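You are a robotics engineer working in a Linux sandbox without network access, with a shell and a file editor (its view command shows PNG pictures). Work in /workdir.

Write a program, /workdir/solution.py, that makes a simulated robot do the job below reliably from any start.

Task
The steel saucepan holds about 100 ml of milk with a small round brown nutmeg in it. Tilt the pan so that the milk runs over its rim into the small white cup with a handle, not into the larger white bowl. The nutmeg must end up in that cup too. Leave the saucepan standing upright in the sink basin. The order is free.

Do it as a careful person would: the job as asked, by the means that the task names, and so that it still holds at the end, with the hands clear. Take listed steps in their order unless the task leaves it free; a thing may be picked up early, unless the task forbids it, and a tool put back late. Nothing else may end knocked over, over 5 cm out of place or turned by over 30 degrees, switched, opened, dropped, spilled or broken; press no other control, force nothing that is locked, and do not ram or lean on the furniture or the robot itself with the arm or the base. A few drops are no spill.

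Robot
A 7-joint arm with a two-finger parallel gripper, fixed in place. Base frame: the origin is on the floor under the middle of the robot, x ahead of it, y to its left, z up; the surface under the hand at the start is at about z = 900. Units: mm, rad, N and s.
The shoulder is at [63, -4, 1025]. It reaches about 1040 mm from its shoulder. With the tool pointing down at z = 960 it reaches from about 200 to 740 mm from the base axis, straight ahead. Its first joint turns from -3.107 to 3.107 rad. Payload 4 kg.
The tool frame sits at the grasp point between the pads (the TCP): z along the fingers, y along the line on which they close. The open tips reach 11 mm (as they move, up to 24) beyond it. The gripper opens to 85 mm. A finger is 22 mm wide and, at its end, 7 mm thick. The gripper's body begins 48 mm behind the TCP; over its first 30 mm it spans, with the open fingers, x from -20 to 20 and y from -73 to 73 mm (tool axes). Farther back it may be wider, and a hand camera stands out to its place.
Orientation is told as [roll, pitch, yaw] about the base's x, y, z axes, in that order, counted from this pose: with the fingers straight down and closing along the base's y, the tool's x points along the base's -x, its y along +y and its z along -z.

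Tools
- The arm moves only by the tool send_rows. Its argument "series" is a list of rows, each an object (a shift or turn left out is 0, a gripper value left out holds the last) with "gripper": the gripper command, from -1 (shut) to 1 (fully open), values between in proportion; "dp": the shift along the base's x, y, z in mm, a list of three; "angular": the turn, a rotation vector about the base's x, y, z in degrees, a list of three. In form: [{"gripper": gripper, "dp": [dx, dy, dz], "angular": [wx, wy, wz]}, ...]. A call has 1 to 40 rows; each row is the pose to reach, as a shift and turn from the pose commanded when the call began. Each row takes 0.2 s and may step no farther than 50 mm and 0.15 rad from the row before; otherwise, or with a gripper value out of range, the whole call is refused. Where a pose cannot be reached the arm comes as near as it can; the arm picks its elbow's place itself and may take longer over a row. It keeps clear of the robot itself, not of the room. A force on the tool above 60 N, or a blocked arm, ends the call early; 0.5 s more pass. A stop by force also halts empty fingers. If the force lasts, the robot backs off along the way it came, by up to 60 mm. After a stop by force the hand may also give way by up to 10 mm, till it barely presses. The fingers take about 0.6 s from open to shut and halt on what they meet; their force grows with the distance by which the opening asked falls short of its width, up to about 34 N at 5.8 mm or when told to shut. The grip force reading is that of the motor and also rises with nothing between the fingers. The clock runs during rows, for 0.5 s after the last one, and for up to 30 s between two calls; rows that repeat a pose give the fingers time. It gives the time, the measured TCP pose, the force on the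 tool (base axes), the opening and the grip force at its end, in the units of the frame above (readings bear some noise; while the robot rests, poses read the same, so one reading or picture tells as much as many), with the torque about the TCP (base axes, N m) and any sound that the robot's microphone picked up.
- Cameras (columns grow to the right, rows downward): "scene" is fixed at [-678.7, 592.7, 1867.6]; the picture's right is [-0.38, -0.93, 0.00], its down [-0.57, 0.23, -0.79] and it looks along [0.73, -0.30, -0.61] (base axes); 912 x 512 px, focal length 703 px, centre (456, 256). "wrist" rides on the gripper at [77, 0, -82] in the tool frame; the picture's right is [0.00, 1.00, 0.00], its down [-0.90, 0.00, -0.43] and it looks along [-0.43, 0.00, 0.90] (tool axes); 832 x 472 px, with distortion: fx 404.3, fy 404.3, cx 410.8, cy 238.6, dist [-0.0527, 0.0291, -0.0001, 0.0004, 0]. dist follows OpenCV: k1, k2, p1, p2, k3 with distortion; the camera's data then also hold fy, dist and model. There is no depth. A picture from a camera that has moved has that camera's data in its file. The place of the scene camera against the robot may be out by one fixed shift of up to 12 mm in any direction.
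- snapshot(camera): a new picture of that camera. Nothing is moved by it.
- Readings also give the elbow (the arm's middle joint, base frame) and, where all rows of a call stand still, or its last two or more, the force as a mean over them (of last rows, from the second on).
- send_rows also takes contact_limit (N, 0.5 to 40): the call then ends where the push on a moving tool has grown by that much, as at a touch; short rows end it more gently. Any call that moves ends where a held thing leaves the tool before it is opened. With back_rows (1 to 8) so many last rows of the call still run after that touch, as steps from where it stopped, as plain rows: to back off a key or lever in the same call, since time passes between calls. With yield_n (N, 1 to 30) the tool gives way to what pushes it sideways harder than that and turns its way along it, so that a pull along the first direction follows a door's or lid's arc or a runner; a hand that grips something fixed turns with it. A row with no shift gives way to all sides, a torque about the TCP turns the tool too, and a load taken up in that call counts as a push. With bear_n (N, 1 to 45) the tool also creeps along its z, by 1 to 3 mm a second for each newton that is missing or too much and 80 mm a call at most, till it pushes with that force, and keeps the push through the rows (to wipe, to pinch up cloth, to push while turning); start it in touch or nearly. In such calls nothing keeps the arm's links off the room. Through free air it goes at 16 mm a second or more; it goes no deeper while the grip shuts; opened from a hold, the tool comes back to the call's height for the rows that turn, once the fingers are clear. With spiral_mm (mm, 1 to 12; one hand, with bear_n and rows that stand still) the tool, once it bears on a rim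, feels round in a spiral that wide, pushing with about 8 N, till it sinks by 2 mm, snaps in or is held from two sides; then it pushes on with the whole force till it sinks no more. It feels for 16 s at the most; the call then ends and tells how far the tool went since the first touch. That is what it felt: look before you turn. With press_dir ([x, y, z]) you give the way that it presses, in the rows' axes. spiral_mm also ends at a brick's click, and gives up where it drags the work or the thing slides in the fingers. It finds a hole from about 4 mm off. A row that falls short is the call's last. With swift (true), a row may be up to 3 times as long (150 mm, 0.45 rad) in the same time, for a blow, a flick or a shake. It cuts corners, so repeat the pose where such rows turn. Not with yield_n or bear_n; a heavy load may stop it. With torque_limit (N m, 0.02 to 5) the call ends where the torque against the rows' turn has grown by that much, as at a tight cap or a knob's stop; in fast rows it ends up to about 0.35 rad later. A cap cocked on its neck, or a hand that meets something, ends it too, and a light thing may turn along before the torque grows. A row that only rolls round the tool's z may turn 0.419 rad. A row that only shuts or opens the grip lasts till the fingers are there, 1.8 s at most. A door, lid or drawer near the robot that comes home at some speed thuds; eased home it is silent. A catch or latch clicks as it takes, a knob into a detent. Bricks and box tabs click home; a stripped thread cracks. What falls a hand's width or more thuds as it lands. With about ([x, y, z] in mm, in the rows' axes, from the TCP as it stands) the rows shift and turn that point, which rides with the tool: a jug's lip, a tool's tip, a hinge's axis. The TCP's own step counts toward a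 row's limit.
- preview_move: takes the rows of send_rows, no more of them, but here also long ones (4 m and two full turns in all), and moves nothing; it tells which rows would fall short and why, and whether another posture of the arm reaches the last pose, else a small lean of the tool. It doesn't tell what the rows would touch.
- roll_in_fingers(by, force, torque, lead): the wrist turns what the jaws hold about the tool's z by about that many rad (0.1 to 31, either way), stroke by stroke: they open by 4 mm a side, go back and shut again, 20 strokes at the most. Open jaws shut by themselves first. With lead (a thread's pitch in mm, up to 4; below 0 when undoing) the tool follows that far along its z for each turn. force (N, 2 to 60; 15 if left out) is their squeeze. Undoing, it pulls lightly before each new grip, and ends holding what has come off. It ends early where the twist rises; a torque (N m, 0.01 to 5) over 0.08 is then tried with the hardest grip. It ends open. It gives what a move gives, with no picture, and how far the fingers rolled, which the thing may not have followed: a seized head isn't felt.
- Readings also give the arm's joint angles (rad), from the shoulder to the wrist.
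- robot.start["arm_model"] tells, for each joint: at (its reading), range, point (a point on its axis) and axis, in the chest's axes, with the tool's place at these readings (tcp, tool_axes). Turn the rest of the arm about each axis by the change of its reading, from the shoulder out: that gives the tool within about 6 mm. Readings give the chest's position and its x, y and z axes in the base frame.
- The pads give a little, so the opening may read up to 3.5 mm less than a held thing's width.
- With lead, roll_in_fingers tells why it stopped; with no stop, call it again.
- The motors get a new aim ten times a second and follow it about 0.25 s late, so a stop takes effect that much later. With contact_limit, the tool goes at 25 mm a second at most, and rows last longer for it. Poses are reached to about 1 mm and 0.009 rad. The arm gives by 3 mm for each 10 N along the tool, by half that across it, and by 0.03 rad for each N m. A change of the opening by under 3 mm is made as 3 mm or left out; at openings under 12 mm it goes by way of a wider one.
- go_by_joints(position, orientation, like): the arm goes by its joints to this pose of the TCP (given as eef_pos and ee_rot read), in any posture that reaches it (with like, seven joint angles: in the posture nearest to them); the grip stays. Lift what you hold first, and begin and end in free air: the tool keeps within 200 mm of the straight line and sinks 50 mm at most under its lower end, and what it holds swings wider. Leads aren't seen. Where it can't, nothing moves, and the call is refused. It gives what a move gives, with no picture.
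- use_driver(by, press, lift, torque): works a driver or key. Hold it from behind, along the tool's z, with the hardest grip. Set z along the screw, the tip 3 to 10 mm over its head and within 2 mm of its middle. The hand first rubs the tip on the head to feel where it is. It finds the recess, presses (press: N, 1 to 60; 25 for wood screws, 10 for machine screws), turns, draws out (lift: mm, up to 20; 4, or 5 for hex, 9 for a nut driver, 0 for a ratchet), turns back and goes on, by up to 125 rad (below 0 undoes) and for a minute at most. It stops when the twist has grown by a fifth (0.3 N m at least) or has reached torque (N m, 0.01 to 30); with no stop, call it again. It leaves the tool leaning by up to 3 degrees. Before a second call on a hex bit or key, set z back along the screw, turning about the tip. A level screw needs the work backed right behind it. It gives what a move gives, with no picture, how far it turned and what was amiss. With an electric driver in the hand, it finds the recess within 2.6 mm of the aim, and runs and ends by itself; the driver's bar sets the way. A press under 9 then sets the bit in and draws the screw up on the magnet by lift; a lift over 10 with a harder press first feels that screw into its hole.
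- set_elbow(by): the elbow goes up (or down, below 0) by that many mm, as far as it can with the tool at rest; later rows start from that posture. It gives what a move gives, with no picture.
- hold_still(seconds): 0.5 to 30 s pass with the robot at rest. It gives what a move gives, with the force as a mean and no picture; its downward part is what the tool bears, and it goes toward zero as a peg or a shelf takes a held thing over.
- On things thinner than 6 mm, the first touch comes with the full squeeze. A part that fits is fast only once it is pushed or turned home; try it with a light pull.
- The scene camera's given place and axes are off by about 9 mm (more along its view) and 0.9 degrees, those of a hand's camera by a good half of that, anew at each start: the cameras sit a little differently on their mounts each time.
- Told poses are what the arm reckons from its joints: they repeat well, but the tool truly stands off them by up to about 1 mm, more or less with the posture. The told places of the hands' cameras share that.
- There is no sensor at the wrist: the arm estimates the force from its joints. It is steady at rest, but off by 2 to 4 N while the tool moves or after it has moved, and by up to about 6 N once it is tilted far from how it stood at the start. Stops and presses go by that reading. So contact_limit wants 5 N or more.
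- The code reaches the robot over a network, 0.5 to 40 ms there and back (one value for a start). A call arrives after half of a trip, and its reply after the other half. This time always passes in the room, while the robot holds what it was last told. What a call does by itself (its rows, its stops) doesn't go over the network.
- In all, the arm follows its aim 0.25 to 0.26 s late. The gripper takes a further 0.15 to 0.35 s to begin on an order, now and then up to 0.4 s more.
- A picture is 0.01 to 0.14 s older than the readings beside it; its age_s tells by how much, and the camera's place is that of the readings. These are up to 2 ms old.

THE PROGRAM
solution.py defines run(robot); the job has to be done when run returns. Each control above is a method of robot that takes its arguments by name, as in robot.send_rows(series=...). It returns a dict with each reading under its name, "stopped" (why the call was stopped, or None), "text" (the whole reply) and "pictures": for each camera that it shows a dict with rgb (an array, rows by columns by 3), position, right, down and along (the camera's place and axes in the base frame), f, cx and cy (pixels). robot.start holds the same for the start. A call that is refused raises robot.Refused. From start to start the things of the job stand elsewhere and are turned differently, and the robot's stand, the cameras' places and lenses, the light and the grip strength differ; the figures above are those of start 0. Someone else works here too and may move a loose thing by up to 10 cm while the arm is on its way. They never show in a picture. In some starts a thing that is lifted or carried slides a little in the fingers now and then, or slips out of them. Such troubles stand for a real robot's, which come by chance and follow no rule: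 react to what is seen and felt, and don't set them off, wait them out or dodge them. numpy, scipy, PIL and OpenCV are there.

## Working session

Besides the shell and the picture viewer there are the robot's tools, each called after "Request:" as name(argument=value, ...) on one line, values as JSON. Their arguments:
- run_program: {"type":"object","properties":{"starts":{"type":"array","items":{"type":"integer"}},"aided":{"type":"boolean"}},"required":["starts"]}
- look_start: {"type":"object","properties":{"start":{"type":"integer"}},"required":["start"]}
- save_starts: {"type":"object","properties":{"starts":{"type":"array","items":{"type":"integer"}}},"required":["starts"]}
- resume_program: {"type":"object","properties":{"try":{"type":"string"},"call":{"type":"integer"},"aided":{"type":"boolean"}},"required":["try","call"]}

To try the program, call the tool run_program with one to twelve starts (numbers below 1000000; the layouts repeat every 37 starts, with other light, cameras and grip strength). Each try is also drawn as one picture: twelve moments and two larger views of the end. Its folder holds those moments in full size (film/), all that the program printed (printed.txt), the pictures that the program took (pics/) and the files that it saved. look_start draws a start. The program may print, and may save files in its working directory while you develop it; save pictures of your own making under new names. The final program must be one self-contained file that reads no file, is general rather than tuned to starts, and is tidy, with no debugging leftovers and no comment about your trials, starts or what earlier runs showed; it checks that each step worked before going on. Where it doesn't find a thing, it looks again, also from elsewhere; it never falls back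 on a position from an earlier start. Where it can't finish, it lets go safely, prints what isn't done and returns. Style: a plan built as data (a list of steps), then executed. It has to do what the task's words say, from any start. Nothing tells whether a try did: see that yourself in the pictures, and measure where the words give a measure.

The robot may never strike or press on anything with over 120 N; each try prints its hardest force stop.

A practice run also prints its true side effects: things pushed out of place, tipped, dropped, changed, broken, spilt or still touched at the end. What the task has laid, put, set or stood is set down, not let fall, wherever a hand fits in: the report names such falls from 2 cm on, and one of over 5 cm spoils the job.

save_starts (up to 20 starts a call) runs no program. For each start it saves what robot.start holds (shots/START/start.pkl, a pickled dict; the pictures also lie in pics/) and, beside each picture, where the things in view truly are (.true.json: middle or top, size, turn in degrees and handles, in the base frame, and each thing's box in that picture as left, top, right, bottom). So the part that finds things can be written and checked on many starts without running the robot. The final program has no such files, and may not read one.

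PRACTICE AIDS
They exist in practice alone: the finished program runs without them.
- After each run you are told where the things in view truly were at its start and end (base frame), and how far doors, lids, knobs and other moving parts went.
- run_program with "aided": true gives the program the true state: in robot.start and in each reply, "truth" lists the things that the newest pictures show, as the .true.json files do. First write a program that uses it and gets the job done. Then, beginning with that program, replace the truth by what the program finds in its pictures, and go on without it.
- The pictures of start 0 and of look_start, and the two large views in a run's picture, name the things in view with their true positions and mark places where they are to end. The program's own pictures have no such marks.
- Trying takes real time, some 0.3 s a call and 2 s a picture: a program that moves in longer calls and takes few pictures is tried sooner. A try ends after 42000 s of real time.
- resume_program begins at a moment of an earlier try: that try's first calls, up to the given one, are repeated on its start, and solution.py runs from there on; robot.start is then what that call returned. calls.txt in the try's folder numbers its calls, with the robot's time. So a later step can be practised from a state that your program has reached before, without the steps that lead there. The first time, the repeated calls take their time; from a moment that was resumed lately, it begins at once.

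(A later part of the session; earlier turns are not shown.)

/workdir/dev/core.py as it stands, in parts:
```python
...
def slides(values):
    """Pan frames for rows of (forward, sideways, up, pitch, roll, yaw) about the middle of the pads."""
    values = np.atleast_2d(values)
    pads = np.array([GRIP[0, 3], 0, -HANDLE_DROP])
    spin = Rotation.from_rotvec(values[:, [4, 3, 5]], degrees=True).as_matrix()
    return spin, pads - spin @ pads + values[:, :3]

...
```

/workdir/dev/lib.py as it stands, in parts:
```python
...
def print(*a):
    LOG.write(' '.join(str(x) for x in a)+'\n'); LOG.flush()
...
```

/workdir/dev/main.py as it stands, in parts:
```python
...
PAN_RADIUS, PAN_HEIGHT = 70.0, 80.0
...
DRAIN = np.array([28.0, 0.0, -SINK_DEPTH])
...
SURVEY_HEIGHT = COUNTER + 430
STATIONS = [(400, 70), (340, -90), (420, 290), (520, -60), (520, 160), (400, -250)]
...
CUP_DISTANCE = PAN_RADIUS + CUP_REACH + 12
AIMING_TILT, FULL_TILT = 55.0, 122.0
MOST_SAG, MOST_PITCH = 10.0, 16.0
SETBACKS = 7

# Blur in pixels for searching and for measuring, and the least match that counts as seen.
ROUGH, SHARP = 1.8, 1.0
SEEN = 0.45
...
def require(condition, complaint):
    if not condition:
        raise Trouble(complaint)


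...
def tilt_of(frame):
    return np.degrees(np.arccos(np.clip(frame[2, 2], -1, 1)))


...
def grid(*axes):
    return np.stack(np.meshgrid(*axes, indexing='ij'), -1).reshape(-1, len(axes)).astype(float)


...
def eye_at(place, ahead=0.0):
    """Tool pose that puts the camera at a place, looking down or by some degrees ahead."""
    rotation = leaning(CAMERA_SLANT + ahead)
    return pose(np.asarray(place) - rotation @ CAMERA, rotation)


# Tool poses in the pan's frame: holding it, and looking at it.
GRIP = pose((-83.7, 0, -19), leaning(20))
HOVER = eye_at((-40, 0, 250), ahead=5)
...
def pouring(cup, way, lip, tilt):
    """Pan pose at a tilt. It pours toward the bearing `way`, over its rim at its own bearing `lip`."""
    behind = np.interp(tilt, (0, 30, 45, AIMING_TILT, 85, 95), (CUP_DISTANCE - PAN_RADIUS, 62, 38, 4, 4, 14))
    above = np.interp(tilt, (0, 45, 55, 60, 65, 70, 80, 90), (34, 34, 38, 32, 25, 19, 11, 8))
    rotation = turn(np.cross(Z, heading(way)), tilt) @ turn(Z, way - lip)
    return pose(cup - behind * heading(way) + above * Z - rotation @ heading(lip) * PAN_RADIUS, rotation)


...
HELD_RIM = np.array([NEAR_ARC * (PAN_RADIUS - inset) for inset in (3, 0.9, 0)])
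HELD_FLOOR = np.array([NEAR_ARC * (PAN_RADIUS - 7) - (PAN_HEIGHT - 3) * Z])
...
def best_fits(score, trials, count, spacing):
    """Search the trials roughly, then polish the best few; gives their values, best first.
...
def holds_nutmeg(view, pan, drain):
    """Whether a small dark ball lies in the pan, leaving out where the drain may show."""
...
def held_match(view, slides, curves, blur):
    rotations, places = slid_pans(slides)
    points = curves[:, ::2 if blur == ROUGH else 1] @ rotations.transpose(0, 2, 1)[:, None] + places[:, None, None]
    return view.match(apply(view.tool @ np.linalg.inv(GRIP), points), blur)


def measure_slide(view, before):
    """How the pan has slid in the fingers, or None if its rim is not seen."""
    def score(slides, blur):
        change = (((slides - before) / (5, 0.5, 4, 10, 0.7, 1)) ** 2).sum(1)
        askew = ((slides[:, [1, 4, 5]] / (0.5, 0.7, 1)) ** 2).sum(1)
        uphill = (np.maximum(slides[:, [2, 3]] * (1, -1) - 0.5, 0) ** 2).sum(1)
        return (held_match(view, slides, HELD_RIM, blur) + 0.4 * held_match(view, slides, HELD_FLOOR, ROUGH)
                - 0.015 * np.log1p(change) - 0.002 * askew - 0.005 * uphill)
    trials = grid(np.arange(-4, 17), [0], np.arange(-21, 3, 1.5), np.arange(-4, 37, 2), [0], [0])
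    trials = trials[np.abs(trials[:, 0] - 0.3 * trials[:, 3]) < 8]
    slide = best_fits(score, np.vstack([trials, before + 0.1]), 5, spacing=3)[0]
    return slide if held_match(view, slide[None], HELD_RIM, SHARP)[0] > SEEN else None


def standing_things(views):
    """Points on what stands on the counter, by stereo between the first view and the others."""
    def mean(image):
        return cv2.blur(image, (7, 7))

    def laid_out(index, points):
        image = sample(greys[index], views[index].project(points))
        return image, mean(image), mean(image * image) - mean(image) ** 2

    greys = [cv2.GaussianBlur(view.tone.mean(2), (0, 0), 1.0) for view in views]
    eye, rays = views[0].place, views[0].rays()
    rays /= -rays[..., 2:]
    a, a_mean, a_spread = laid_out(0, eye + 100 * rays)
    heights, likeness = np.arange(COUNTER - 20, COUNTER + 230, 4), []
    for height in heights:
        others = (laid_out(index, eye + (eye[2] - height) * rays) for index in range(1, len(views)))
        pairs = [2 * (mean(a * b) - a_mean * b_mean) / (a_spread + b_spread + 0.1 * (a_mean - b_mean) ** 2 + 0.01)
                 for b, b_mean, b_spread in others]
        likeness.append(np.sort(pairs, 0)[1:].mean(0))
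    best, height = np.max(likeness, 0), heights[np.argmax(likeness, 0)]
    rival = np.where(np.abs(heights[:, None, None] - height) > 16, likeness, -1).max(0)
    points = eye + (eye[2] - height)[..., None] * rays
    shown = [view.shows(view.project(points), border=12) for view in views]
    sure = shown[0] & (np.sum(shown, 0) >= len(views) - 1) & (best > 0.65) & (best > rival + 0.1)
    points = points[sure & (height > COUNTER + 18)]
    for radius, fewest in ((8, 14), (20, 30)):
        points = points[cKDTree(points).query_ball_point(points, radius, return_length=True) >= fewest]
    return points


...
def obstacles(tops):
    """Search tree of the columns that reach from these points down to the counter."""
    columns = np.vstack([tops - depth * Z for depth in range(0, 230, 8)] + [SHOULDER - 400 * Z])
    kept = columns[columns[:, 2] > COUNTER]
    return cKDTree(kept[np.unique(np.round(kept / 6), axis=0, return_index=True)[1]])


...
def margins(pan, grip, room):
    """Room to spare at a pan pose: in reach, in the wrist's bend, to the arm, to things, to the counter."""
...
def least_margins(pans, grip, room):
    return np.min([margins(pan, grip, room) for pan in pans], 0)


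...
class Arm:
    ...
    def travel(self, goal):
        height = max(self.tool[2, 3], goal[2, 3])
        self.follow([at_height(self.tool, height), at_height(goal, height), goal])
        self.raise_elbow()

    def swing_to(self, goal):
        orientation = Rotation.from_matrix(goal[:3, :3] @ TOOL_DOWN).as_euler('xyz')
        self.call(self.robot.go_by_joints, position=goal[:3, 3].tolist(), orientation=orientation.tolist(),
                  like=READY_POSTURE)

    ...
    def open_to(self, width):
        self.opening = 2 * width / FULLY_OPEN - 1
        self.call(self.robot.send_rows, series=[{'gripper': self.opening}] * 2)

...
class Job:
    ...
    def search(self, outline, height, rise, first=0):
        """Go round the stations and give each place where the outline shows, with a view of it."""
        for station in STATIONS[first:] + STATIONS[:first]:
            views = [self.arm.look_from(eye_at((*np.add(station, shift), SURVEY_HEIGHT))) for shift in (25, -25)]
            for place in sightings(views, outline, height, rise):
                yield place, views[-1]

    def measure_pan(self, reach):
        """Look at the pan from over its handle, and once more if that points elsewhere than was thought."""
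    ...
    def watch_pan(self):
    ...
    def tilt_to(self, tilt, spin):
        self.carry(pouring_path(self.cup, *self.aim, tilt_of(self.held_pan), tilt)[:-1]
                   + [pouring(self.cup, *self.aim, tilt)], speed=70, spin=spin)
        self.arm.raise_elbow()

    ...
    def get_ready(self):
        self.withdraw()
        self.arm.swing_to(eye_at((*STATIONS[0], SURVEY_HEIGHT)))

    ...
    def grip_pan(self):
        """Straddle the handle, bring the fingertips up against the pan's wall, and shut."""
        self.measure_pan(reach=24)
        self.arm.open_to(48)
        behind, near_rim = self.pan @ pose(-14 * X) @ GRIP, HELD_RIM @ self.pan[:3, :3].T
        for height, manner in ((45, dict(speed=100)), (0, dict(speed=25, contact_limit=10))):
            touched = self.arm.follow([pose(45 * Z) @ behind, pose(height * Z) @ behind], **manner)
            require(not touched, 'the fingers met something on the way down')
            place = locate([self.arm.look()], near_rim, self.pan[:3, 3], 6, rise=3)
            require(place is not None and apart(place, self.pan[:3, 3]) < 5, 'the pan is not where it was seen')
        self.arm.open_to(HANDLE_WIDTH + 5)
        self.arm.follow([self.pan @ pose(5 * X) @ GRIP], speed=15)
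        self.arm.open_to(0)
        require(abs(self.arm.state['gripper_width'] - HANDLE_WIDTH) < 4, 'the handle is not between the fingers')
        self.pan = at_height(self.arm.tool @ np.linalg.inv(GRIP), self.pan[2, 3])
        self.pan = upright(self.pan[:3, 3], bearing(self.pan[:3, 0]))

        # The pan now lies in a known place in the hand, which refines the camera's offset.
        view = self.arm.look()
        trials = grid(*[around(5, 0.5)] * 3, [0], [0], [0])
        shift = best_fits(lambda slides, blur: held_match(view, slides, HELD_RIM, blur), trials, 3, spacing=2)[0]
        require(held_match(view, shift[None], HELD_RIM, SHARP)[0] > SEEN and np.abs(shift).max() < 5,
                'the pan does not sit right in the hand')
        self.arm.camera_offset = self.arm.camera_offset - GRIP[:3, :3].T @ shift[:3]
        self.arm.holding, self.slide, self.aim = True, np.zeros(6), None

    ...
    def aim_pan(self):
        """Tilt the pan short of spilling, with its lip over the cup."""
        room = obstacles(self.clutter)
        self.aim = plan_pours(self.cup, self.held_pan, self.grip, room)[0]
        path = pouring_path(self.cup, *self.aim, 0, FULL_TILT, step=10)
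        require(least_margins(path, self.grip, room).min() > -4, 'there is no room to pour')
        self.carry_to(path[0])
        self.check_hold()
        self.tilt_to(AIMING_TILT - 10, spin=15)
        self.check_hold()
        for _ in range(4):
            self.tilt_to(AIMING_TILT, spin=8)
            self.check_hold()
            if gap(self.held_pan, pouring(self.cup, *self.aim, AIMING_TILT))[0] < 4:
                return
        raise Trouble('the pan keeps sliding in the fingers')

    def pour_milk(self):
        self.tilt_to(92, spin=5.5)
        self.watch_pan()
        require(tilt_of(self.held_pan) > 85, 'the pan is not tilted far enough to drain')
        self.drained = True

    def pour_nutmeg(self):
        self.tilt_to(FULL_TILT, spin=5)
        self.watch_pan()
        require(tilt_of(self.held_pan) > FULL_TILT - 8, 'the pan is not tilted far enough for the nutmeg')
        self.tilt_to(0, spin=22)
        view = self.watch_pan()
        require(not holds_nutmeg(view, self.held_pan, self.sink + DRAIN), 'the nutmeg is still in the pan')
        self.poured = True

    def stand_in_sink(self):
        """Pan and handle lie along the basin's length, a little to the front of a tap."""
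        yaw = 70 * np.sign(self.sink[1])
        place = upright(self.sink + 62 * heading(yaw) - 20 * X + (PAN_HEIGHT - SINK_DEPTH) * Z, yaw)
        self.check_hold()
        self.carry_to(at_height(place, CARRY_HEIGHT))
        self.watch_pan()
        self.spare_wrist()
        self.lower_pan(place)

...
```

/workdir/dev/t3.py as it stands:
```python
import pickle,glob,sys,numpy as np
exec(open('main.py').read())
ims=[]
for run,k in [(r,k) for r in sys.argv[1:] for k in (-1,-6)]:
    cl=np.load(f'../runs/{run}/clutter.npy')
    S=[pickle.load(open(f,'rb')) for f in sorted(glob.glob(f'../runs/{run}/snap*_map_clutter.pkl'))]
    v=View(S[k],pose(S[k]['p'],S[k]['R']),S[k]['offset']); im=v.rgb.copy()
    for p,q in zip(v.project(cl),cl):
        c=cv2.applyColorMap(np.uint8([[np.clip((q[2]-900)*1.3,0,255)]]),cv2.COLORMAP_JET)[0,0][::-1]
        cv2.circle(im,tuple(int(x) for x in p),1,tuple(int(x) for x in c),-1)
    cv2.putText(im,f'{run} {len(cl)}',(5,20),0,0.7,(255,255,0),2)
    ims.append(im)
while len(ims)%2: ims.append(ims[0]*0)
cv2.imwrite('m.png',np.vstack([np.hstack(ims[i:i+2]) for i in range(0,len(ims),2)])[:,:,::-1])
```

```bash
cd /workdir/dev; for d in ../runs/013*; do echo == $d; grep -E "^  st|^STEP" $d/log.txt | python3 -c "
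import sys,re
out=[]
for l in sys.stdin:
    if l.startswith('STEP'): out.append(l.split()[1][:9]+':'+last)
    else:
        q=eval(re.search(r' q (\[.*?\])',l).group(1)); e=eval(re.search(r' el (\[.*?\])',l).group(1)); last='%.1f,%.1f,%.1f,z%d'%(q[0],q[1],q[2],e[2])
print(' '.join(out[4:]))"; grep -c ELBOW $d/log.txt; done; sed -n '/STEP find_cup/,/STEP grip_pan/p' ../runs/013_start34/log.txt | grep "^  st" | sed 's/F \[.*\] w/w/' | cut -c1-170; python3 t3.py 013_start66 013_start34 013_start8
```

```text
== ../runs/013_start19
find_cup:0.8,-0.3,0.7,z1424 map_clutt:1.1,-0.2,1.0,z1436 grip_pan:1.0,-0.1,0.0,z1445 lift_pan:1.0,-0.1,0.0,z1441 check_cup:1.1,-0.3,1.1,z1427 aim_pan:-0.3,0.1,0.1,z1441 pour_milk:-0.8,0.5,-0.0,z1390 pour_nutm:0.2,0.4,-0.6,z1408 stand_in_:0.4,1.0,-1.1,z1247 check_pan:0.6,0.6,-0.6,z1363 check_mil:-0.3,-0.2,0.0,z1437
5
== ../runs/013_start34
find_cup:0.6,-0.4,0.4,z1415 map_clutt:1.8,0.4,2.4,z1405 grip_pan:1.9,1.3,2.4,z1116 lift_pan:1.9,1.3,2.5,z1150 check_cup:1.8,0.6,2.3,z1376 aim_pan:1.7,0.2,2.2,z1438 pour_milk:1.6,-0.4,2.3,z1419 pour_nutm:1.3,0.5,0.8,z1397 stand_in_:0.8,0.7,-0.2,z1340 check_pan:0.8,0.7,-0.2,z1354 check_mil:0.3,-0.3,0.2,z1421
8
== ../runs/013_start41
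find_cup:0.1,-0.1,0.5,z1442 map_clutt:0.4,-0.0,0.7,z1445 grip_pan:0.5,-0.1,-0.1,z1444 lift_pan:0.5,-0.1,-0.1,z1440 check_cup:0.6,-0.1,0.9,z1444 aim_pan:-0.3,0.2,0.2,z1436 pour_milk:-1.0,0.6,-0.2,z1375 pour_nutm:0.1,0.4,-0.6,z1405 stand_in_:0.5,0.8,-0.5,z1332 check_pan:0.4,0.7,-0.6,z1360 check_mil:-0.5,-0.1,0.0,z1443
2
== ../runs/013_start56
find_cup:0.2,-0.2,0.3,z1435 map_clutt:0.5,-0.1,0.5,z1442 grip_pan:0.5,-0.1,-0.4,z1445 lift_pan:0.5,-0.1,-0.4,z1441 check_cup:1.0,-0.3,0.9,z1428 aim_pan:-0.0,0.0,0.4,z1444 pour_milk:-0.7,0.5,0.2,z1396 pour_nutm:0.0,0.3,-1.0,z1422 stand_in_:0.7,0.8,-0.4,z1332 check_pan:0.6,0.6,-0.5,z1363 check_mil:-0.3,-0.2,0.0,z1436
1
== ../runs/013_start66
find_cup:0.1,-0.2,0.3,z1437 map_clutt:0.4,-0.1,0.5,z1444 grip_pan:0.4,-0.2,-0.3,z1438 lift_pan:0.5,-0.3,-0.2,z1432 check_cup:1.0,-0.2,1.0,z1437 aim_pan:0.1,0.1,0.6,z1444 pour_milk:-0.8,0.5,0.0,z1390 pour_nutm:0.0,0.4,-0.9,z1420 stand_in_:0.2,1.0,-1.2,z1245 check_pan:0.5,0.6,-0.5,z1384 check_mil:-0.3,-0.2,-0.1,z1438
2
== ../runs/013_start8
find_cup:0.4,-0.0,0.6,z1446 map_clutt:0.6,0.1,0.8,z1441 grip_pan:0.9,0.1,0.3,z1444 lift_pan:0.9,0.0,0.2,z1446 check_cup:0.5,0.1,0.7,z1443 aim_pan:0.1,0.2,0.8,z1437 pour_milk:-0.7,0.6,0.2,z1373 pour_nutm:0.0,0.2,-0.7,z1436 stand_in_:0.2,1.0,-1.0,z1241 check_pan:0.5,0.8,-0.5,z1329 check_mil:-0.3,-0.0,-0.1,z1445
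2
  st 41.6 rows14 [351.3, -335.1, 1223.1] [0.003, 0.445, -3.142] w 85.1 q [1.068, -0.583, 1.335, 1.255, 0.419, 1.562, 0.449] el [-39.9, -203.1, 1379.0] 
  st 43.3 ('by', 52.46903723965033) [351.2, -334.7, 1223.1] [0.004, 0.445, 3.14] w 85.1 q [1.031, -0.309, 1.784, 1.258, -0.014, 1.497, 0.808] el [8.8, -111.2, 1428.1] 
  st 44.7 rows4 [417.7, -310.6, 1222.6] [0.002, 0.443, 3.14] w 85.1 q [1.311, -0.328, 1.873, 1.216, 0.058, 1.456, 0.639] el [40.0, -129.1, 1424.9] 
  st 46.1 rows4 [418.6, -273.3, 1222.6] [-0.005, 0.449, 3.136] w 85.1 q [1.187, -0.237, 1.787, 1.306, -0.035, 1.422, 0.646] el [37.0, -90.9, 1435.0] 
  st 47.7 rows4 [355.6, -241.2, 1222.9] [0.004, 0.447, -3.133] w 85.1 q [0.784, 0.204, 2.119, 1.459, -0.611, 1.655, 1.248] el [134.7, 52.8, 1435.8] 
  st 49.1 rows4 [371.6, -289.9, 1223.6] [-0.003, 0.443, 3.14] w 85.1 q [0.96, -0.169, 1.787, 1.333, -0.166, 1.477, 0.845] el [33.0, -61.0, 1440.9] 
  st 54.5 rows10 [400.8, -34.8, 1222.4] [0.002, 0.443, 3.14] w 85.1 q [1.316, 0.578, 2.501, 1.604, -0.768, 1.766, 0.986] el [135.1, 220.9, 1375.1] 
  st 56.2 ('by', 49.8155377950211) [400.7, -34.6, 1222.3] [-0.002, 0.443, 3.14] w 85.1 q [1.798, 0.389, 2.564, 1.604, -0.511, 1.525, 0.698] el [40.0, 163.1, 1413.1] 
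  st 57.6 rows4 [467.7, -10.6, 1222.6] [0.002, 0.445, -3.142] w 85.1 q [1.679, 0.293, 2.206, 1.492, -0.445, 1.422, 0.476] el [62.1, 126.9, 1426.1] 
  st 59.0 rows4 [468.3, 27.5, 1223.2] [0.003, 0.449, -3.14] w 85.1 q [1.712, 0.342, 2.185, 1.491, -0.466, 1.429, 0.41] el [55.1, 147.0, 1419.0] 
  st 60.3 rows4 [405.0, 57.8, 1222.9] [0.0, 0.447, 3.14] w 85.1 q [1.812, 0.531, 2.464, 1.592, -0.592, 1.576, 0.538] el [25.0, 213.9, 1386.1] 
  st 61.1 ('by', 40.55678021823769) [405.3, 57.6, 1223.0] [-0.002, 0.445, 3.14] w 85.1 q [1.81, 0.527, 2.461, 1.588, -0.59, 1.578, 0.536] el [24.9, 213.1, 1385.9] 
  st 62.5 rows4 [421.4, 9.7, 1222.6] [-0.002, 0.445, 3.14] w 85.1 q [1.751, 0.435, 2.433, 1.576, -0.553, 1.527, 0.597] el [44.0, 180.7, 1405.1] 
  st 67.9 rows12 [303.3, 230.5, 1119.8] [-0.002, 0.527, 3.135] w 85.1 q [1.878, 1.18, 2.688, 1.908, -0.902, 1.848, 0.51] el [-41.9, 377.2, 1182.9] 
  st 68.7 ('by', 248.43469030410006) [303.4, 230.3, 1120.1] [0.0, 0.527, 3.133] w 85.1 q [1.878, 1.178, 2.688, 1.906, -0.901, 1.848, 0.508] el [-40.9, 376.8, 1182.9] 
  st 70.1 rows2 [303.4, 230.4, 1120.1] [0.003, 0.536, 3.135] w 47.9 q [1.881, 1.185, 2.691, 1.909, -0.902, 1.845, 0.51] el [-42.9, 378.0, 1181.2] 
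  st 72.2 rows8 [270.2, 229.1, 1005.5] [0.0, 0.345, -3.136] w 47.9 q [1.888, 1.297, 2.545, 2.142, -0.908, 1.841, 0.581] el [-49.9, 391.0, 1136.0] 
  st 75.2 rows12 [269.6, 229.2, 961.5] [0.0, 0.346, 3.138] w 47.9 q [1.885, 1.382, 2.494, 2.241, -0.97, 1.812, 0.595] el [-51.9, 399.1, 1100.1] 
  st 76.5 rows2 [269.6, 229.2, 961.6] [0.0, 0.346, 3.138] w 27.4 q [1.885, 1.382, 2.494, 2.241, -0.97, 1.812, 0.595] el [-51.9, 399.1, 1100.1] 
  st 78.8 rows9 [288.8, 229.3, 961.0] [0.002, 0.351, 3.139] w 27.4 q [1.876, 1.342, 2.423, 2.225, -1.005, 1.74, 0.576] el [-47.9, 396.9, 1116.1] 
  st 80.2 rows2 [288.5, 229.3, 961.1] [0.003, 0.351, 3.139] w 21.7 q [1.876, 1.342, 2.424, 2.225, -1.005, 1.74, 0.576] el [-47.9, 396.9, 1116.1] 
```

View /workdir/dev/m.png

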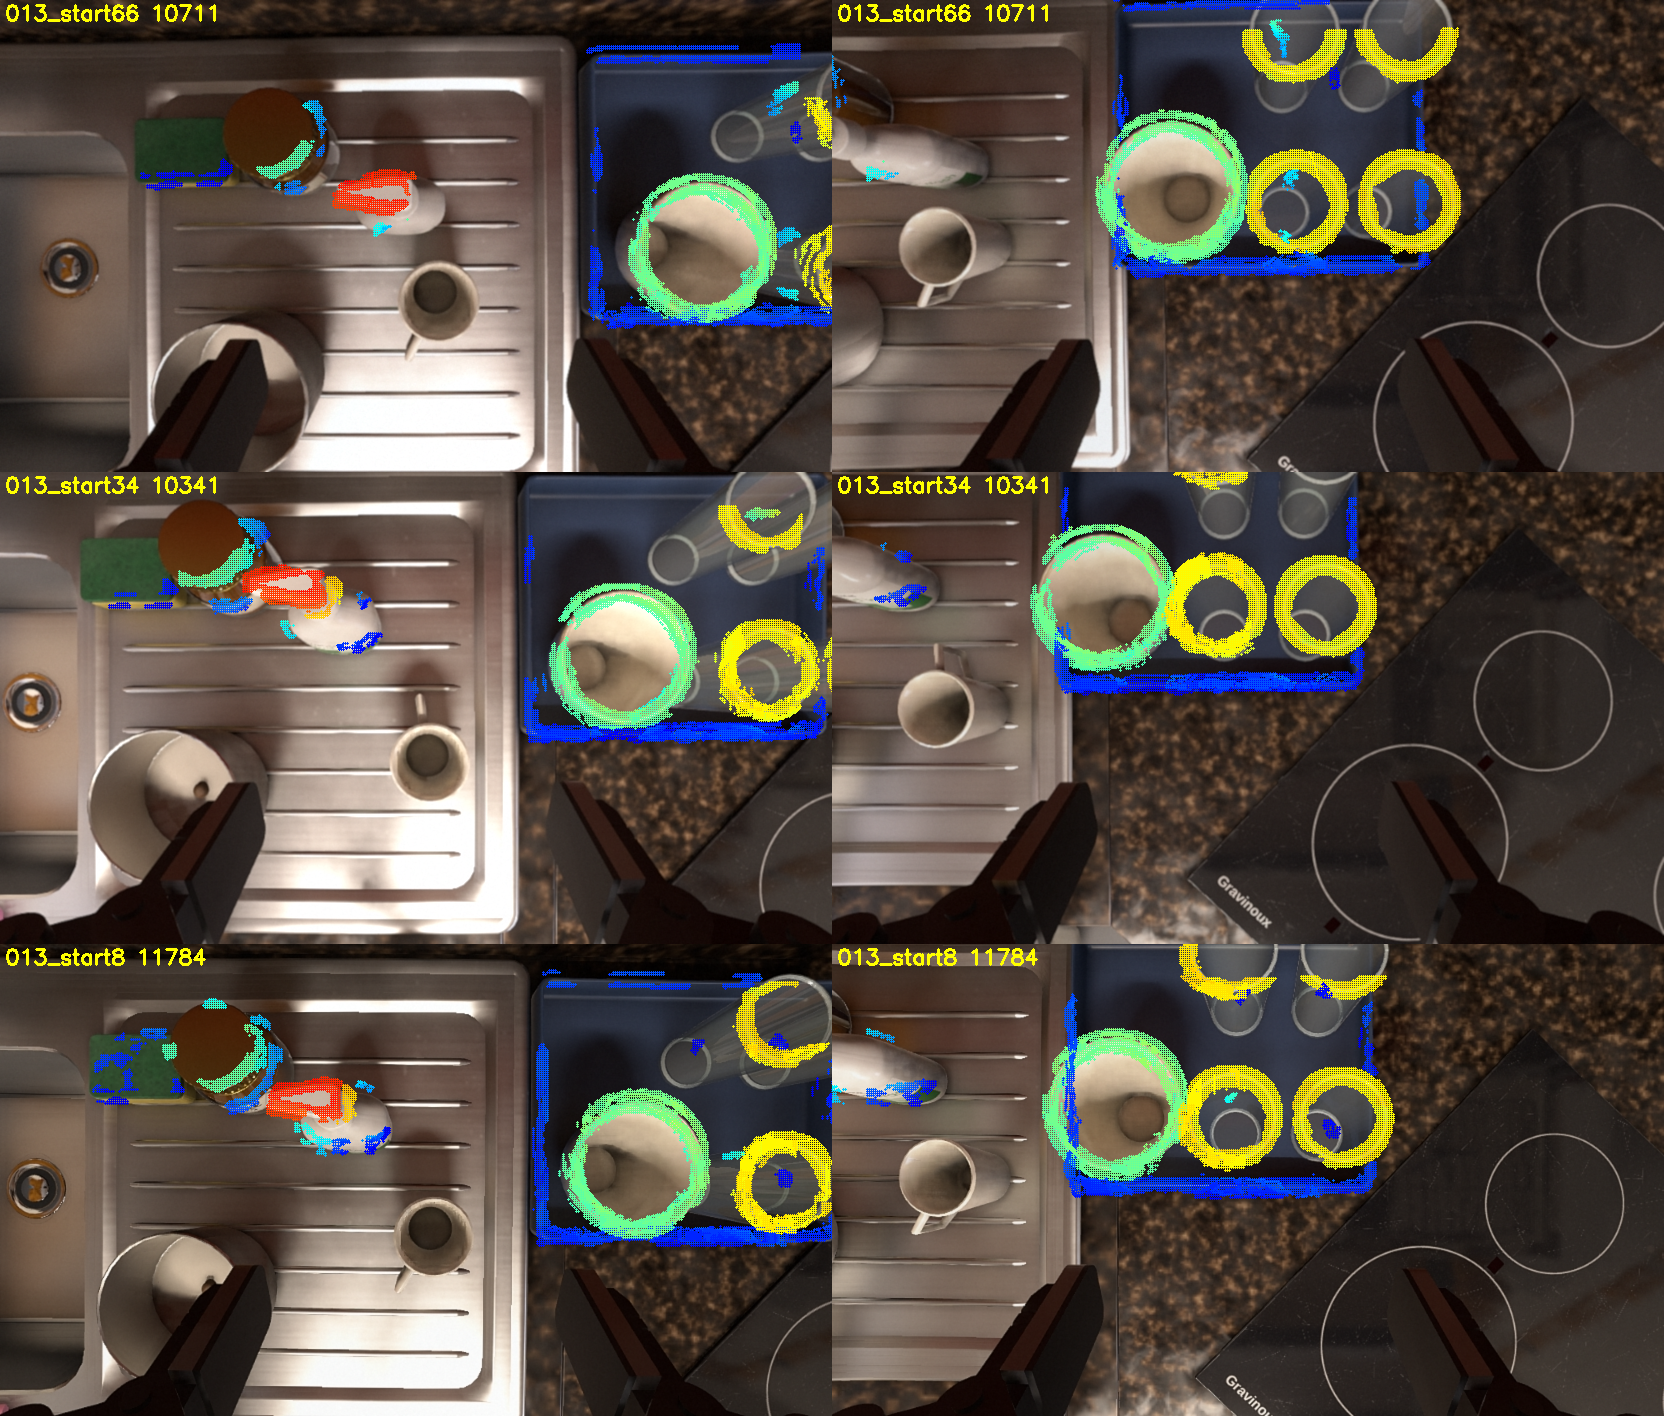

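```bash
cd /workdir; grep -n -E " (116\.[0-9]|124\.[0-9]) s" runs/013_start34/calls.txt; cat > solution.py <<'EOF'
def run(robot):
    print({k: v for k, v in robot.start.items() if k not in ('pictures', 'arm_model', 'truth')})
EOF
```

```text
75:75 116.7 s send_rows
76:76 116.7 s snapshot
77:77 124.2 s send_rows
78:78 124.2 s snapshot
```

Request:
resume_program(try="013_start34", call=77, aided=true)

```text
start 34: the program ran to its end; ended at 124 s after 0 calls; force stops 0; side effects: saucepan tipped; saucepan is still touched; picture: runs/014_start34/film.png
truly, at the start (base frame, mm): saucepan middle [300.0, 230.0, 940.0], turned 180.0 degrees; cup middle [422.0, -5.0, 935.0], turned 8.0 degrees; sink bowl inside top [440.0, 590.0, 732.0], turned -90.0 degrees; nutmeg middle [372.0, 230.0, 913.0], turned -90.0 degrees; soap dispenser pump middle [540.0, 90.0, 1058.0], slid to -0.0 (shut 0.0, open 13.0); soap dispenser middle [540.0, 80.0, 968.0], turned -90.0 degrees; bowl middle [500.0, -171.0, 949.0], turned -90.0 degrees; lid middle [600.0, 190.0, 984.0], turned -90.0 degrees; honey jar middle [600.0, 190.0, 944.0], turned -90.0 degrees; glass middle [485.0, -270.0, 964.0], turned -90.0 degrees
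truly, at the end (base frame, mm): saucepan middle [388.0, -31.0, 1113.0], turned -130.0 degrees; cup middle [422.0, -5.0, 935.0], turned 8.0 degrees; sink bowl inside top [440.0, 590.0, 732.0], turned -90.0 degrees; nutmeg middle [374.0, -39.0, 909.0], turned -148.0 degrees; soap dispenser pump middle [540.0, 90.0, 1058.0], slid to -0.0 (shut 0.0, open 13.0); bowl middle [500.0, -171.0, 949.0], turned -90.0 degrees; soap dispenser middle [540.0, 80.0, 968.0], turned -90.0 degrees; glass middle [485.0, -270.0, 964.0], turned -90.0 degrees; draining tray middle [560.0, -255.0, 917.0], turned -90.0 degrees; lid middle [600.0, 190.0, 984.0], turned -90.0 degrees; glass middle [485.0, -355.0, 964.0], turned -90.0 degrees; glass middle [615.0, -270.0, 964.0], turned -90.0 degrees; cutlery drawer middle [373.0, 16.0, 767.0], slid to 0.0 (shut 0.0, open 343.0); honey jar middle [600.0, 190.0, 944.0], turned -90.0 degrees; glass middle [615.0, -355.0, 964.0], turned -90.0 degrees
truly, parts that move: soap dispenser pump slides from 0 (shut) to 13 (open) mm: -0 at the start, -0 to -0 on the way, -0 at the end; cutlery drawer slides from 0 (shut) to 343 (open) mm: 0 at the start, 0 to 0 on the way, 0 at the end; tap spout turns from 0 (shut) to 60 (open) degrees: 0 at the start, 0 to 0 on the way, 0 at the end; tap lever turns from 0 (shut) to 40 (open) degrees: 0 at the start, 0 to 0 on the way, 0 at the end; hob power key slides from 0 (shut) to 2 (open) mm: -0 at the start, -0 to -0 on the way, -0 at the end; second drawer slides from 0 (shut) to 343 (open) mm: 0 at the start, 0 to 0 on the way, 0 at the end
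{'stopped': None, 'text': "time: 124.2\neef_pos: [380.1, -57.4, 1119.6]\nee_rot: [-2.1, -1.298, -2.824]\nft_force: [-6.0, -1.0, -7.8]\nwrist_torque: [0.31, 0.2, -1.14]\ngripper_width: 21.7\ngrasp_force: 25.4\njoint angles: [1.656, -0.866, 2.372, 1.888, -0.78, 1.682, -0.534]\nelbow: [103.2, -315.1, 1301.3]\njoints allow a turn about the tool's z of: [2.793, -5.934]\nchest position: [-0.0, -0.0, 1024.9]\nchest axes: [[1.0, 0.0, -0.0001], [0.0, 1.0, 0.0], [0.0001, 0.0, 1.0]]", 'time': 124.2, 'eef_pos': [380.1, -57.4, 1119.6], 'ee_rot': [-2.1, -1.298, -2.824], 'ft_force': [-6.0, -1.0, -7.8], 'wrist_torque': [0.31, 0.2, -1.14], 'gripper_width': 21.7, 'grasp_force': 25.4, 'joint angles': [1.656, -0.866, 2.372, 1.888, -0.78, 1.682, -0.534], 'elbow': [103.2, -315.1, 1301.3], "joints allow a turn about the tool's z of": [2.793, -5.934], 'chest position': [-0.0, -0.0, 1024.9], 'chest axes': [[1.0, 0.0, -0.0001], [0.0, 1.0, 0.0], [0.0001, 0.0, 1.0]]}
```

```bash
cd /workdir/dev; python3 - <<'EOF'
s=open('main.py').read()
def rep(a,b):
    global s
    assert s.count(a)==1,(s.count(a),a)
    s=s.replace(a,b)
a=s.index("def measure_slide("); b=s.index("def standing_things(")
s=s[:a]+'''def measure_slide(view, before):
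    """How the pan has slid in the fingers, or None if its rim is not seen.

    Of slides that fit alike, the likelier wins: a small change, square to the pads, and downhill.
    """
    downhill = np.array([0, 0, -1, tilt_of(view.tool @ np.linalg.inv(GRIP)) < BALANCE_TILT, 0, 0])

    def score(slides, blur):
        change = (((slides - before) / (5, 0.5, 4, 10, 0.7, 1)) ** 2).sum(1)
        askew = ((slides[:, [1, 4, 5]] / (0.5, 0.7, 1)) ** 2).sum(1)
        uphill = (np.maximum(np.minimum(before * downhill, 0) - slides * downhill - 0.5, 0) ** 2).sum(1)
        return (held_match(view, slides, HELD_RIM, blur) + 0.4 * held_match(view, slides, HELD_FLOOR, ROUGH)
                - 0.015 * np.log1p(change) - 0.002 * askew - 0.005 * uphill)

    trials = grid(np.arange(-4, 17), [0], np.arange(-21, 6, 1.5), np.arange(-16, 37, 2), [0], [0])
    trials = trials[np.abs(trials[:, 0] - 0.3 * np.maximum(trials[:, 3], 0)) < 9]
    slide = best_fits(score, np.vstack([trials, before + 0.1]), 5, spacing=3)[0]
    return slide if held_match(view, slide[None], HELD_RIM, SHARP)[0] > SEEN else None


'''+s[b:]
rep("AIMING_TILT, FULL_TILT = 55.0, 122.0","AIMING_TILT, BALANCE_TILT, DRAINING_TILT, FULL_TILT = 55.0, 70.0, 92.0, 121.0")
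rep("(0, 30, 45, AIMING_TILT, 85, 95), (CUP_DISTANCE - PAN_RADIUS, 62, 38, 4, 4, 14))","(0, 30, 45, AIMING_TILT, 85, 98), (CUP_DISTANCE - PAN_RADIUS, 62, 38, 4, 4, 17))")
a=s.index("    def pour_milk(self):"); b=s.index("    def stand_in_sink(self):")
s=s[:a]+'''    def pour_milk(self):
        self.tilt_to(DRAINING_TILT, spin=5.5)
        self.watch_pan()
        require(tilt_of(self.held_pan) > DRAINING_TILT - 8, 'the pan is not tilted far enough to drain')
        self.drained = True

    def pour_nutmeg(self):
        """Past its balance the pan may swing back in the fingers, so it is tilted and watched by turns."""
        room = obstacles(self.clutter)
        for _ in range(14):
            tilt = min(tilt_of(self.held_pan) + 4, FULL_TILT)
            if margins(pouring(self.cup, *self.aim, tilt), self.grip, room).min() < -MOST_OVERLAP:
                break
            self.tilt_to(tilt, spin=5)
            self.watch_pan()
            if tilt_of(self.held_pan) > FULL_TILT - 3:
                break
        self.tilt_to(0, spin=22)
        view = self.watch_pan()
        require(not holds_nutmeg(view, self.held_pan, self.sink + DRAIN), 'the nutmeg is still in the pan')
        self.poured = True

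'''+s[b:]
rep("least_margins(path, self.grip, room).min() > -4,","least_margins(path, self.grip, room).min() > -MOST_OVERLAP,")
rep("MOST_SAG, MOST_PITCH = 10.0, 16.0\n","MOST_SAG, MOST_PITCH = 10.0, 16.0\nMOST_OVERLAP = 5.0\n")
rep("""        self.measure_pan(reach=24)
        self.arm.open_to(48)
""","""        self.arm.travel(READY)
        self.arm.swing_to(READY)
        self.measure_pan(reach=24)
        self.arm.open_to(48)
""")
rep("self.arm.swing_to(eye_at((*STATIONS[0], SURVEY_HEIGHT)))","self.arm.swing_to(READY)")
rep("""# Tool poses in the pan's frame: holding it, and looking at it.
""","""READY = eye_at((*STATIONS[0], SURVEY_HEIGHT))

# Tool poses in the pan's frame: holding it, and looking at it.
""")
open('main.py','w').write(s)
EOF
cat main.py hook.py > ../solution.py
```

```text
(no output)
```

Request:
run_program(starts=[34,71,1,6,26,27], aided=true)

```text
start 34: the program ran to its end; ended at 178 s after 105 calls; force stops 0; side effects: none; picture: runs/015_start34/film.png
truly, at the start (base frame, mm): saucepan middle [300.0, 230.0, 940.0], turned 180.0 degrees; cup middle [422.0, -5.0, 935.0], turned 8.0 degrees; sink bowl inside top [440.0, 590.0, 732.0], turned -90.0 degrees; nutmeg middle [372.0, 230.0, 913.0], turned -90.0 degrees; soap dispenser pump middle [540.0, 90.0, 1058.0], slid to -0.0 (shut 0.0, open 13.0); soap dispenser middle [540.0, 80.0, 968.0], turned -90.0 degrees; bowl middle [500.0, -171.0, 949.0], turned -90.0 degrees; lid middle [600.0, 190.0, 984.0], turned -90.0 degrees; honey jar middle [600.0, 190.0, 944.0], turned -90.0 degrees; glass middle [485.0, -270.0, 964.0], turned -90.0 degrees
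truly, at the end (base frame, mm): saucepan middle [415.0, 586.0, 772.0], turned -111.0 degrees; cup middle [422.0, -5.0, 935.0], turned 8.0 degrees; sink bowl inside top [440.0, 590.0, 732.0], turned -90.0 degrees; soap dispenser pump middle [540.0, 90.0, 1058.0], slid to -0.0 (shut 0.0, open 13.0); soap dispenser middle [540.0, 80.0, 968.0], turned -90.0 degrees; bowl middle [500.0, -171.0, 949.0], turned -90.0 degrees; lid middle [600.0, 190.0, 984.0], turned -90.0 degrees; glass middle [485.0, -270.0, 964.0], turned -90.0 degrees; honey jar middle [600.0, 190.0, 944.0], turned -90.0 degrees; cutlery drawer middle [373.0, 16.0, 767.0], slid to 0.0 (shut 0.0, open 343.0); draining tray middle [560.0, -255.0, 917.0], turned -90.0 degrees; glass middle [615.0, -270.0, 964.0], turned -90.0 degrees; glass middle [485.0, -355.0, 964.0], turned -90.0 degrees; sponge middle [600.0, 300.0, 916.0]
truly, parts that move: soap dispenser pump slides from 0 (shut) to 13 (open) mm: -0 at the start, -0 to -0 on the way, -0 at the end; cutlery drawer slides from 0 (shut) to 343 (open) mm: 0 at the start, 0 to 0 on the way, 0 at the end; tap spout turns from 0 (shut) to 60 (open) degrees: 0 at the start, 0 to 0 on the way, 0 at the end; tap lever turns from 0 (shut) to 40 (open) degrees: 0 at the start, 0 to 0 on the way, 0 at the end; hob power key slides from 0 (shut) to 2 (open) mm: -0 at the start, -0 to -0 on the way, -0 at the end; second drawer slides from 0 (shut) to 343 (open) mm: 0 at the start, 0 to 0 on the way, 0 at the end; paper roll turns from 0 (shut) to 360 (open) degrees: 0 at the start, 0 to 0 on the way, 0 at the end; left sink door turns from 0 (shut) to 100 (open) degrees: 0 at the start, 0 to 0 on the way, 0 at the end
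Done: the milk and the nutmeg are poured, and the pan stands in the sink.

start 71: the program ran to its end; ended at 170 s after 102 calls; force stops 0; side effects: none; picture: runs/015_start71/film.png
truly, at the start (base frame, mm): saucepan middle [300.0, 230.0, 940.0], turned 180.0 degrees; cup middle [422.0, -5.0, 935.0], turned 8.0 degrees; sink bowl inside top [440.0, 590.0, 732.0], turned -90.0 degrees; nutmeg middle [372.0, 230.0, 913.0], turned -90.0 degrees; soap dispenser pump middle [540.0, 90.0, 1058.0], slid to -0.0 (shut 0.0, open 13.0); soap dispenser middle [540.0, 80.0, 968.0], turned -90.0 degrees; bowl middle [500.0, -171.0, 949.0], turned -90.0 degrees; lid middle [600.0, 190.0, 984.0], turned -90.0 degrees; glass middle [485.0, -270.0, 964.0], turned -90.0 degrees; honey jar middle [600.0, 190.0, 944.0], turned -90.0 degrees; cutlery drawer middle [373.0, 16.0, 767.0], slid to 0.0 (shut 0.0, open 343.0); draining tray middle [560.0, -255.0, 917.0], turned -90.0 degrees; glass middle [615.0, -270.0, 964.0], turned -90.0 degrees; glass middle [485.0, -355.0, 964.0], turned -90.0 degrees
truly, at the end (base frame, mm): saucepan middle [420.0, 591.0, 772.0], turned -110.0 degrees; cup middle [422.0, -5.0, 935.0], turned 8.0 degrees; sink bowl inside top [440.0, 590.0, 732.0], turned -90.0 degrees; soap dispenser pump middle [540.0, 90.0, 1058.0], slid to -0.0 (shut 0.0, open 13.0); soap dispenser middle [540.0, 80.0, 968.0], turned -90.0 degrees; bowl middle [500.0, -171.0, 949.0], turned -90.0 degrees; lid middle [600.0, 190.0, 984.0], turned -90.0 degrees; glass middle [485.0, -270.0, 964.0], turned -90.0 degrees; honey jar middle [600.0, 190.0, 944.0], turned -90.0 degrees; cutlery drawer middle [373.0, 16.0, 767.0], slid to 0.0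 (shut 0.0, open 343.0); draining tray middle [560.0, -255.0, 917.0], turned -90.0 degrees; glass middle [615.0, -270.0, 964.0], turned -90.0 degrees; glass middle [485.0, -355.0, 964.0], turned -90.0 degrees; sponge middle [600.0, 300.0, 916.0]
truly, parts that move: soap dispenser pump slides from 0 (shut) to 13 (open) mm: -0 at the start, -0 to -0 on the way, -0 at the end; cutlery drawer slides from 0 (shut) to 343 (open) mm: 0 at the start, 0 to 0 on the way, 0 at the end; tap spout turns from 0 (shut) to 60 (open) degrees: 0 at the start, 0 to 0 on the way, 0 at the end; tap lever turns from 0 (shut) to 40 (open) degrees: 0 at the start, 0 to 0 on the way, 0 at the end; hob power key slides from 0 (shut) to 2 (open) mm: -0 at the start, -0 to -0 on the way, -0 at the end; hob minus key slides from 0 (shut) to 2 (open) mm: -0 at the start, -0 to -0 on the way, -0 at the end; hob plus key slides from 0 (shut) to 2 (open) mm: -0 at the start, -0 to -0 on the way, -0 at the end; second drawer slides from 0 (shut) to 343 (open) mm: 0 at the start, 0 to 0 on the way, 0 at the end
Done: the milk and the nutmeg are poured, and the pan stands in the sink.

start 1: the program ran to its end; ended at 169 s after 105 calls; force stops 0; side effects: none; picture: runs/015_start1/film.png
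truly, at the start (base frame, mm): saucepan middle [300.0, 130.0, 940.0], turned -180.0 degrees; cup middle [339.0, -36.0, 935.0], turned -51.0 degrees; sink bowl inside top [440.0, 490.0, 732.0], turned -90.0 degrees; nutmeg middle [371.0, 130.0, 913.0], turned -90.0 degrees; soap dispenser pump middle [540.0, -10.0, 1058.0], slid to -0.0 (shut 0.0, open 13.0); lid middle [600.0, 90.0, 984.0], turned -90.0 degrees; soap dispenser middle [540.0, -20.0, 968.0], turned -90.0 degrees; honey jar middle [600.0, 90.0, 944.0], turned -90.0 degrees; sponge middle [600.0, 200.0, 916.0]; bowl middle [500.0, -271.0, 949.0], turned -90.0 degrees
truly, at the end (base frame, mm): saucepan middle [414.0, 489.0, 772.0], turned -110.0 degrees; cup middle [339.0, -36.0, 935.0], turned -51.0 degrees; sink bowl inside top [440.0, 490.0, 732.0], turned -90.0 degrees; soap dispenser pump middle [540.0, -10.0, 1058.0], slid to -0.0 (shut 0.0, open 13.0); soap dispenser middle [540.0, -20.0, 968.0], turned -90.0 degrees; lid middle [600.0, 90.0, 984.0], turned -90.0 degrees; bowl middle [500.0, -271.0, 949.0], turned -90.0 degrees; cutlery drawer middle [373.0, -84.0, 767.0], slid to 0.0 (shut 0.0, open 343.0); honey jar middle [600.0, 90.0, 944.0], turned -90.0 degrees; glass middle [485.0, -370.0, 964.0], turned -90.0 degrees; sponge middle [600.0, 200.0, 916.0]
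truly, parts that move: soap dispenser pump slides from 0 (shut) to 13 (open) mm: -0 at the start, -0 to -0 on the way, -0 at the end; tap spout turns from 0 (shut) to 60 (open) degrees: 0 at the start, 0 to 0 on the way, 0 at the end; cutlery drawer slides from 0 (shut) to 343 (open) mm: 0 at the start, 0 to 0 on the way, 0 at the end; tap lever turns from 0 (shut) to 40 (open) degrees: 0 at the start, 0 to 0 on the way, 0 at the end; hob plus key slides from 0 (shut) to 2 (open) mm: -0 at the start, -0 to -0 on the way, -0 at the end; hob power key slides from 0 (shut) to 2 (open) mm: -0 at the start, -0 to -0 on the way, -0 at the end; hob minus key slides from 0 (shut) to 2 (open) mm: -0 at the start, -0 to -0 on the way, -0 at the end; second drawer slides from 0 (shut) to 343 (open) mm: 0 at the start, 0 to 0 on the way, 0 at the end
Done: the milk and the nutmeg are poured, and the pan stands in the sink.

start 6: the program ran to its end; ended at 171 s after 103 calls; force stops 0; side effects: none; picture: runs/015_start6/film.png
truly, at the start (base frame, mm): saucepan middle [400.0, 180.0, 940.0], turned 180.0 degrees; cup middle [547.0, 50.0, 935.0], turned -2.0 degrees; sink bowl inside top [540.0, 540.0, 732.0], turned -90.0 degrees; nutmeg middle [472.0, 180.0, 913.0], turned -90.0 degrees; pink cloth middle [302.0, 579.0, 908.0], its own corners [[272.0, 760.0, 903.0], [275.0, 402.0, 903.0], [275.0, 401.0, 909.0], [274.0, 754.0, 909.0]], 60% lying open
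truly, at the end (base frame, mm): saucepan middle [517.0, 534.0, 772.0], turned -110.0 degrees; cup middle [547.0, 50.0, 935.0], turned -2.0 degrees; sink bowl inside top [540.0, 540.0, 732.0], turned -90.0 degrees; soap dispenser pump middle [640.0, 40.0, 1058.0], slid to -0.0 (shut 0.0, open 13.0); soap dispenser middle [640.0, 30.0, 969.0], turned -90.0 degrees; lid middle [700.0, 140.0, 984.0], turned -90.0 degrees; honey jar middle [700.0, 140.0, 944.0], turned -90.0 degrees; bowl middle [600.0, -221.0, 949.0], turned -90.0 degrees; sponge middle [700.0, 250.0, 916.0]; draining tray middle [660.0, -305.0, 917.0], turned -90.0 degrees
truly, parts that move: soap dispenser pump slides from 0 (shut) to 13 (open) mm: -0 at the start, -0 to -0 on the way, -0 at the end; tap spout turns from 0 (shut) to 60 (open) degrees: 0 at the start, 0 to 0 on the way, 0 at the end; tap lever turns from 0 (shut) to 40 (open) degrees: 0 at the start, 0 to 0 on the way, 0 at the end
Done: the milk and the nutmeg are poured, and the pan stands in the sink.

start 26: the program ran to its end; ended at 182 s after 105 calls; force stops 0; side effects: none; picture: runs/015_start26/film.png
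truly, at the start (base frame, mm): saucepan middle [300.0, 230.0, 940.0], turned 180.0 degrees; cup middle [308.0, -32.0, 935.0], turned 28.0 degrees; sink bowl inside top [440.0, 590.0, 732.0], turned -90.0 degrees; nutmeg middle [372.0, 230.0, 913.0], turned -90.0 degrees; soap dispenser pump middle [540.0, 90.0, 1058.0], slid to -0.0 (shut 0.0, open 13.0); soap dispenser middle [540.0, 80.0, 968.0], turned -90.0 degrees; lid middle [600.0, 190.0, 984.0], turned -90.0 degrees; honey jar middle [600.0, 190.0, 944.0], turned -90.0 degrees; bowl middle [500.0, -171.0, 949.0], turned -90.0 degrees; sponge middle [600.0, 300.0, 916.0]
truly, at the end (base frame, mm): saucepan middle [421.0, 586.0, 772.0], turned -111.0 degrees; cup middle [308.0, -32.0, 935.0], turned 28.0 degrees; sink bowl inside top [440.0, 590.0, 732.0], turned -90.0 degrees; soap dispenser pump middle [540.0, 90.0, 1058.0], slid to -0.0 (shut 0.0, open 13.0); bowl middle [500.0, -171.0, 949.0], turned -90.0 degrees; soap dispenser middle [540.0, 80.0, 968.0], turned -90.0 degrees; glass middle [485.0, -270.0, 964.0], turned -90.0 degrees; hob power key middle [130.0, -364.0, 906.0], slid to -0.0 (shut 0.0, open 2.0); glass middle [485.0, -355.0, 964.0], turned -90.0 degrees; draining tray middle [560.0, -255.0, 917.0], turned -90.0 degrees; lid middle [600.0, 190.0, 984.0], turned -90.0 degrees; hob minus key middle [102.0, -393.0, 906.0], slid to -0.0 (shut 0.0, open 2.0)
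truly, parts that move: soap dispenser pump slides from 0 (shut) to 13 (open) mm: -0 at the start, -0 to -0 on the way, -0 at the end; tap spout turns from 0 (shut) to 60 (open) degrees: 0 at the start, 0 to 0 on the way, 0 at the end; tap lever turns from 0 (shut) to 40 (open) degrees: 0 at the start, 0 to 0 on the way, 0 at the end; hob power key slides from 0 (shut) to 2 (open) mm: -0 at the start, -0 to -0 on the way, -0 at the end; hob minus key slides from 0 (shut) to 2 (open) mm: -0 at the start, -0 to -0 on the way, -0 at the end; hob plus key slides from 0 (shut) to 2 (open) mm: -0 at the start, -0 to -0 on the way, -0 at the end; hob one zone key slides from 0 (shut) to 2 (open) mm: -0 at the start, -0 to -0 on the way, -0 at the end
Done: the milk and the nutmeg are poured, and the pan stands in the sink.

start 27: the program ran to its end; ended at 170 s after 103 calls; force stops 0; side effects: none; picture: runs/015_start27/film.png
truly, at the start (base frame, mm): saucepan middle [300.0, 130.0, 940.0], turned -180.0 degrees; cup middle [342.0, -125.0, 935.0], turned 175.0 degrees; sink bowl inside top [440.0, 490.0, 732.0], turned -90.0 degrees; nutmeg middle [371.0, 130.0, 913.0], turned -90.0 degrees; soap dispenser pump middle [540.0, -10.0, 1058.0], slid to -0.0 (shut 0.0, open 13.0); lid middle [600.0, 90.0, 984.0], turned -90.0 degrees; soap dispenser middle [540.0, -20.0, 968.0], turned -90.0 degrees; honey jar middle [600.0, 90.0, 944.0], turned -90.0 degrees; sponge middle [600.0, 200.0, 916.0]; tap spout middle [597.0, 490.0, 1174.0], turned to 0.0 degrees (shut 0.0, open 60.0)
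truly, at the end (base frame, mm): saucepan middle [421.0, 485.0, 772.0], turned -109.0 degrees; cup middle [342.0, -125.0, 935.0], turned 175.0 degrees; soap dispenser pump middle [540.0, -10.0, 1058.0], slid to -0.0 (shut 0.0, open 13.0); bowl middle [500.0, -271.0, 949.0], turned -90.0 degrees; soap dispenser middle [540.0, -20.0, 968.0], turned -90.0 degrees; glass middle [485.0, -370.0, 964.0], turned -90.0 degrees; cutlery drawer middle [373.0, -84.0, 767.0], slid to 0.0 (shut 0.0, open 343.0); lid middle [600.0, 90.0, 984.0], turned -90.0 degrees; draining tray middle [560.0, -355.0, 917.0], turned -90.0 degrees; honey jar middle [600.0, 90.0, 944.0], turned -90.0 degrees; glass middle [485.0, -455.0, 964.0], turned -90.0 degrees; glass middle [615.0, -370.0, 964.0], turned -90.0 degrees
truly, parts that move: soap dispenser pump slides from 0 (shut) to 13 (open) mm: -0 at the start, -0 to -0 on the way, -0 at the end; tap spout turns from 0 (shut) to 60 (open) degrees: 0 at the start, 0 to 0 on the way, 0 at the end; cutlery drawer slides from 0 (shut) to 343 (open) mm: 0 at the start, 0 to 0 on the way, 0 at the end; tap lever turns from 0 (shut) to 40 (open) degrees: 0 at the start, 0 to 0 on the way, 0 at the end; hob power key slides from 0 (shut) to 2 (open) mm: -0 at the start, -0 to -0 on the way, -0 at the end; hob minus key slides from 0 (shut) to 2 (open) mm: -0 at the start, -0 to -0 on the way, -0 at the end; second drawer slides from 0 (shut) to 343 (open) mm: 0 at the start, 0 to 0 on the way, 0 at the end; left sink door turns from 0 (shut) to 100 (open) degrees: 0 at the start, 0 to 0 on the way, 0 at the end
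Done: the milk and the nutmeg are poured, and the pan stands in the sink.
```

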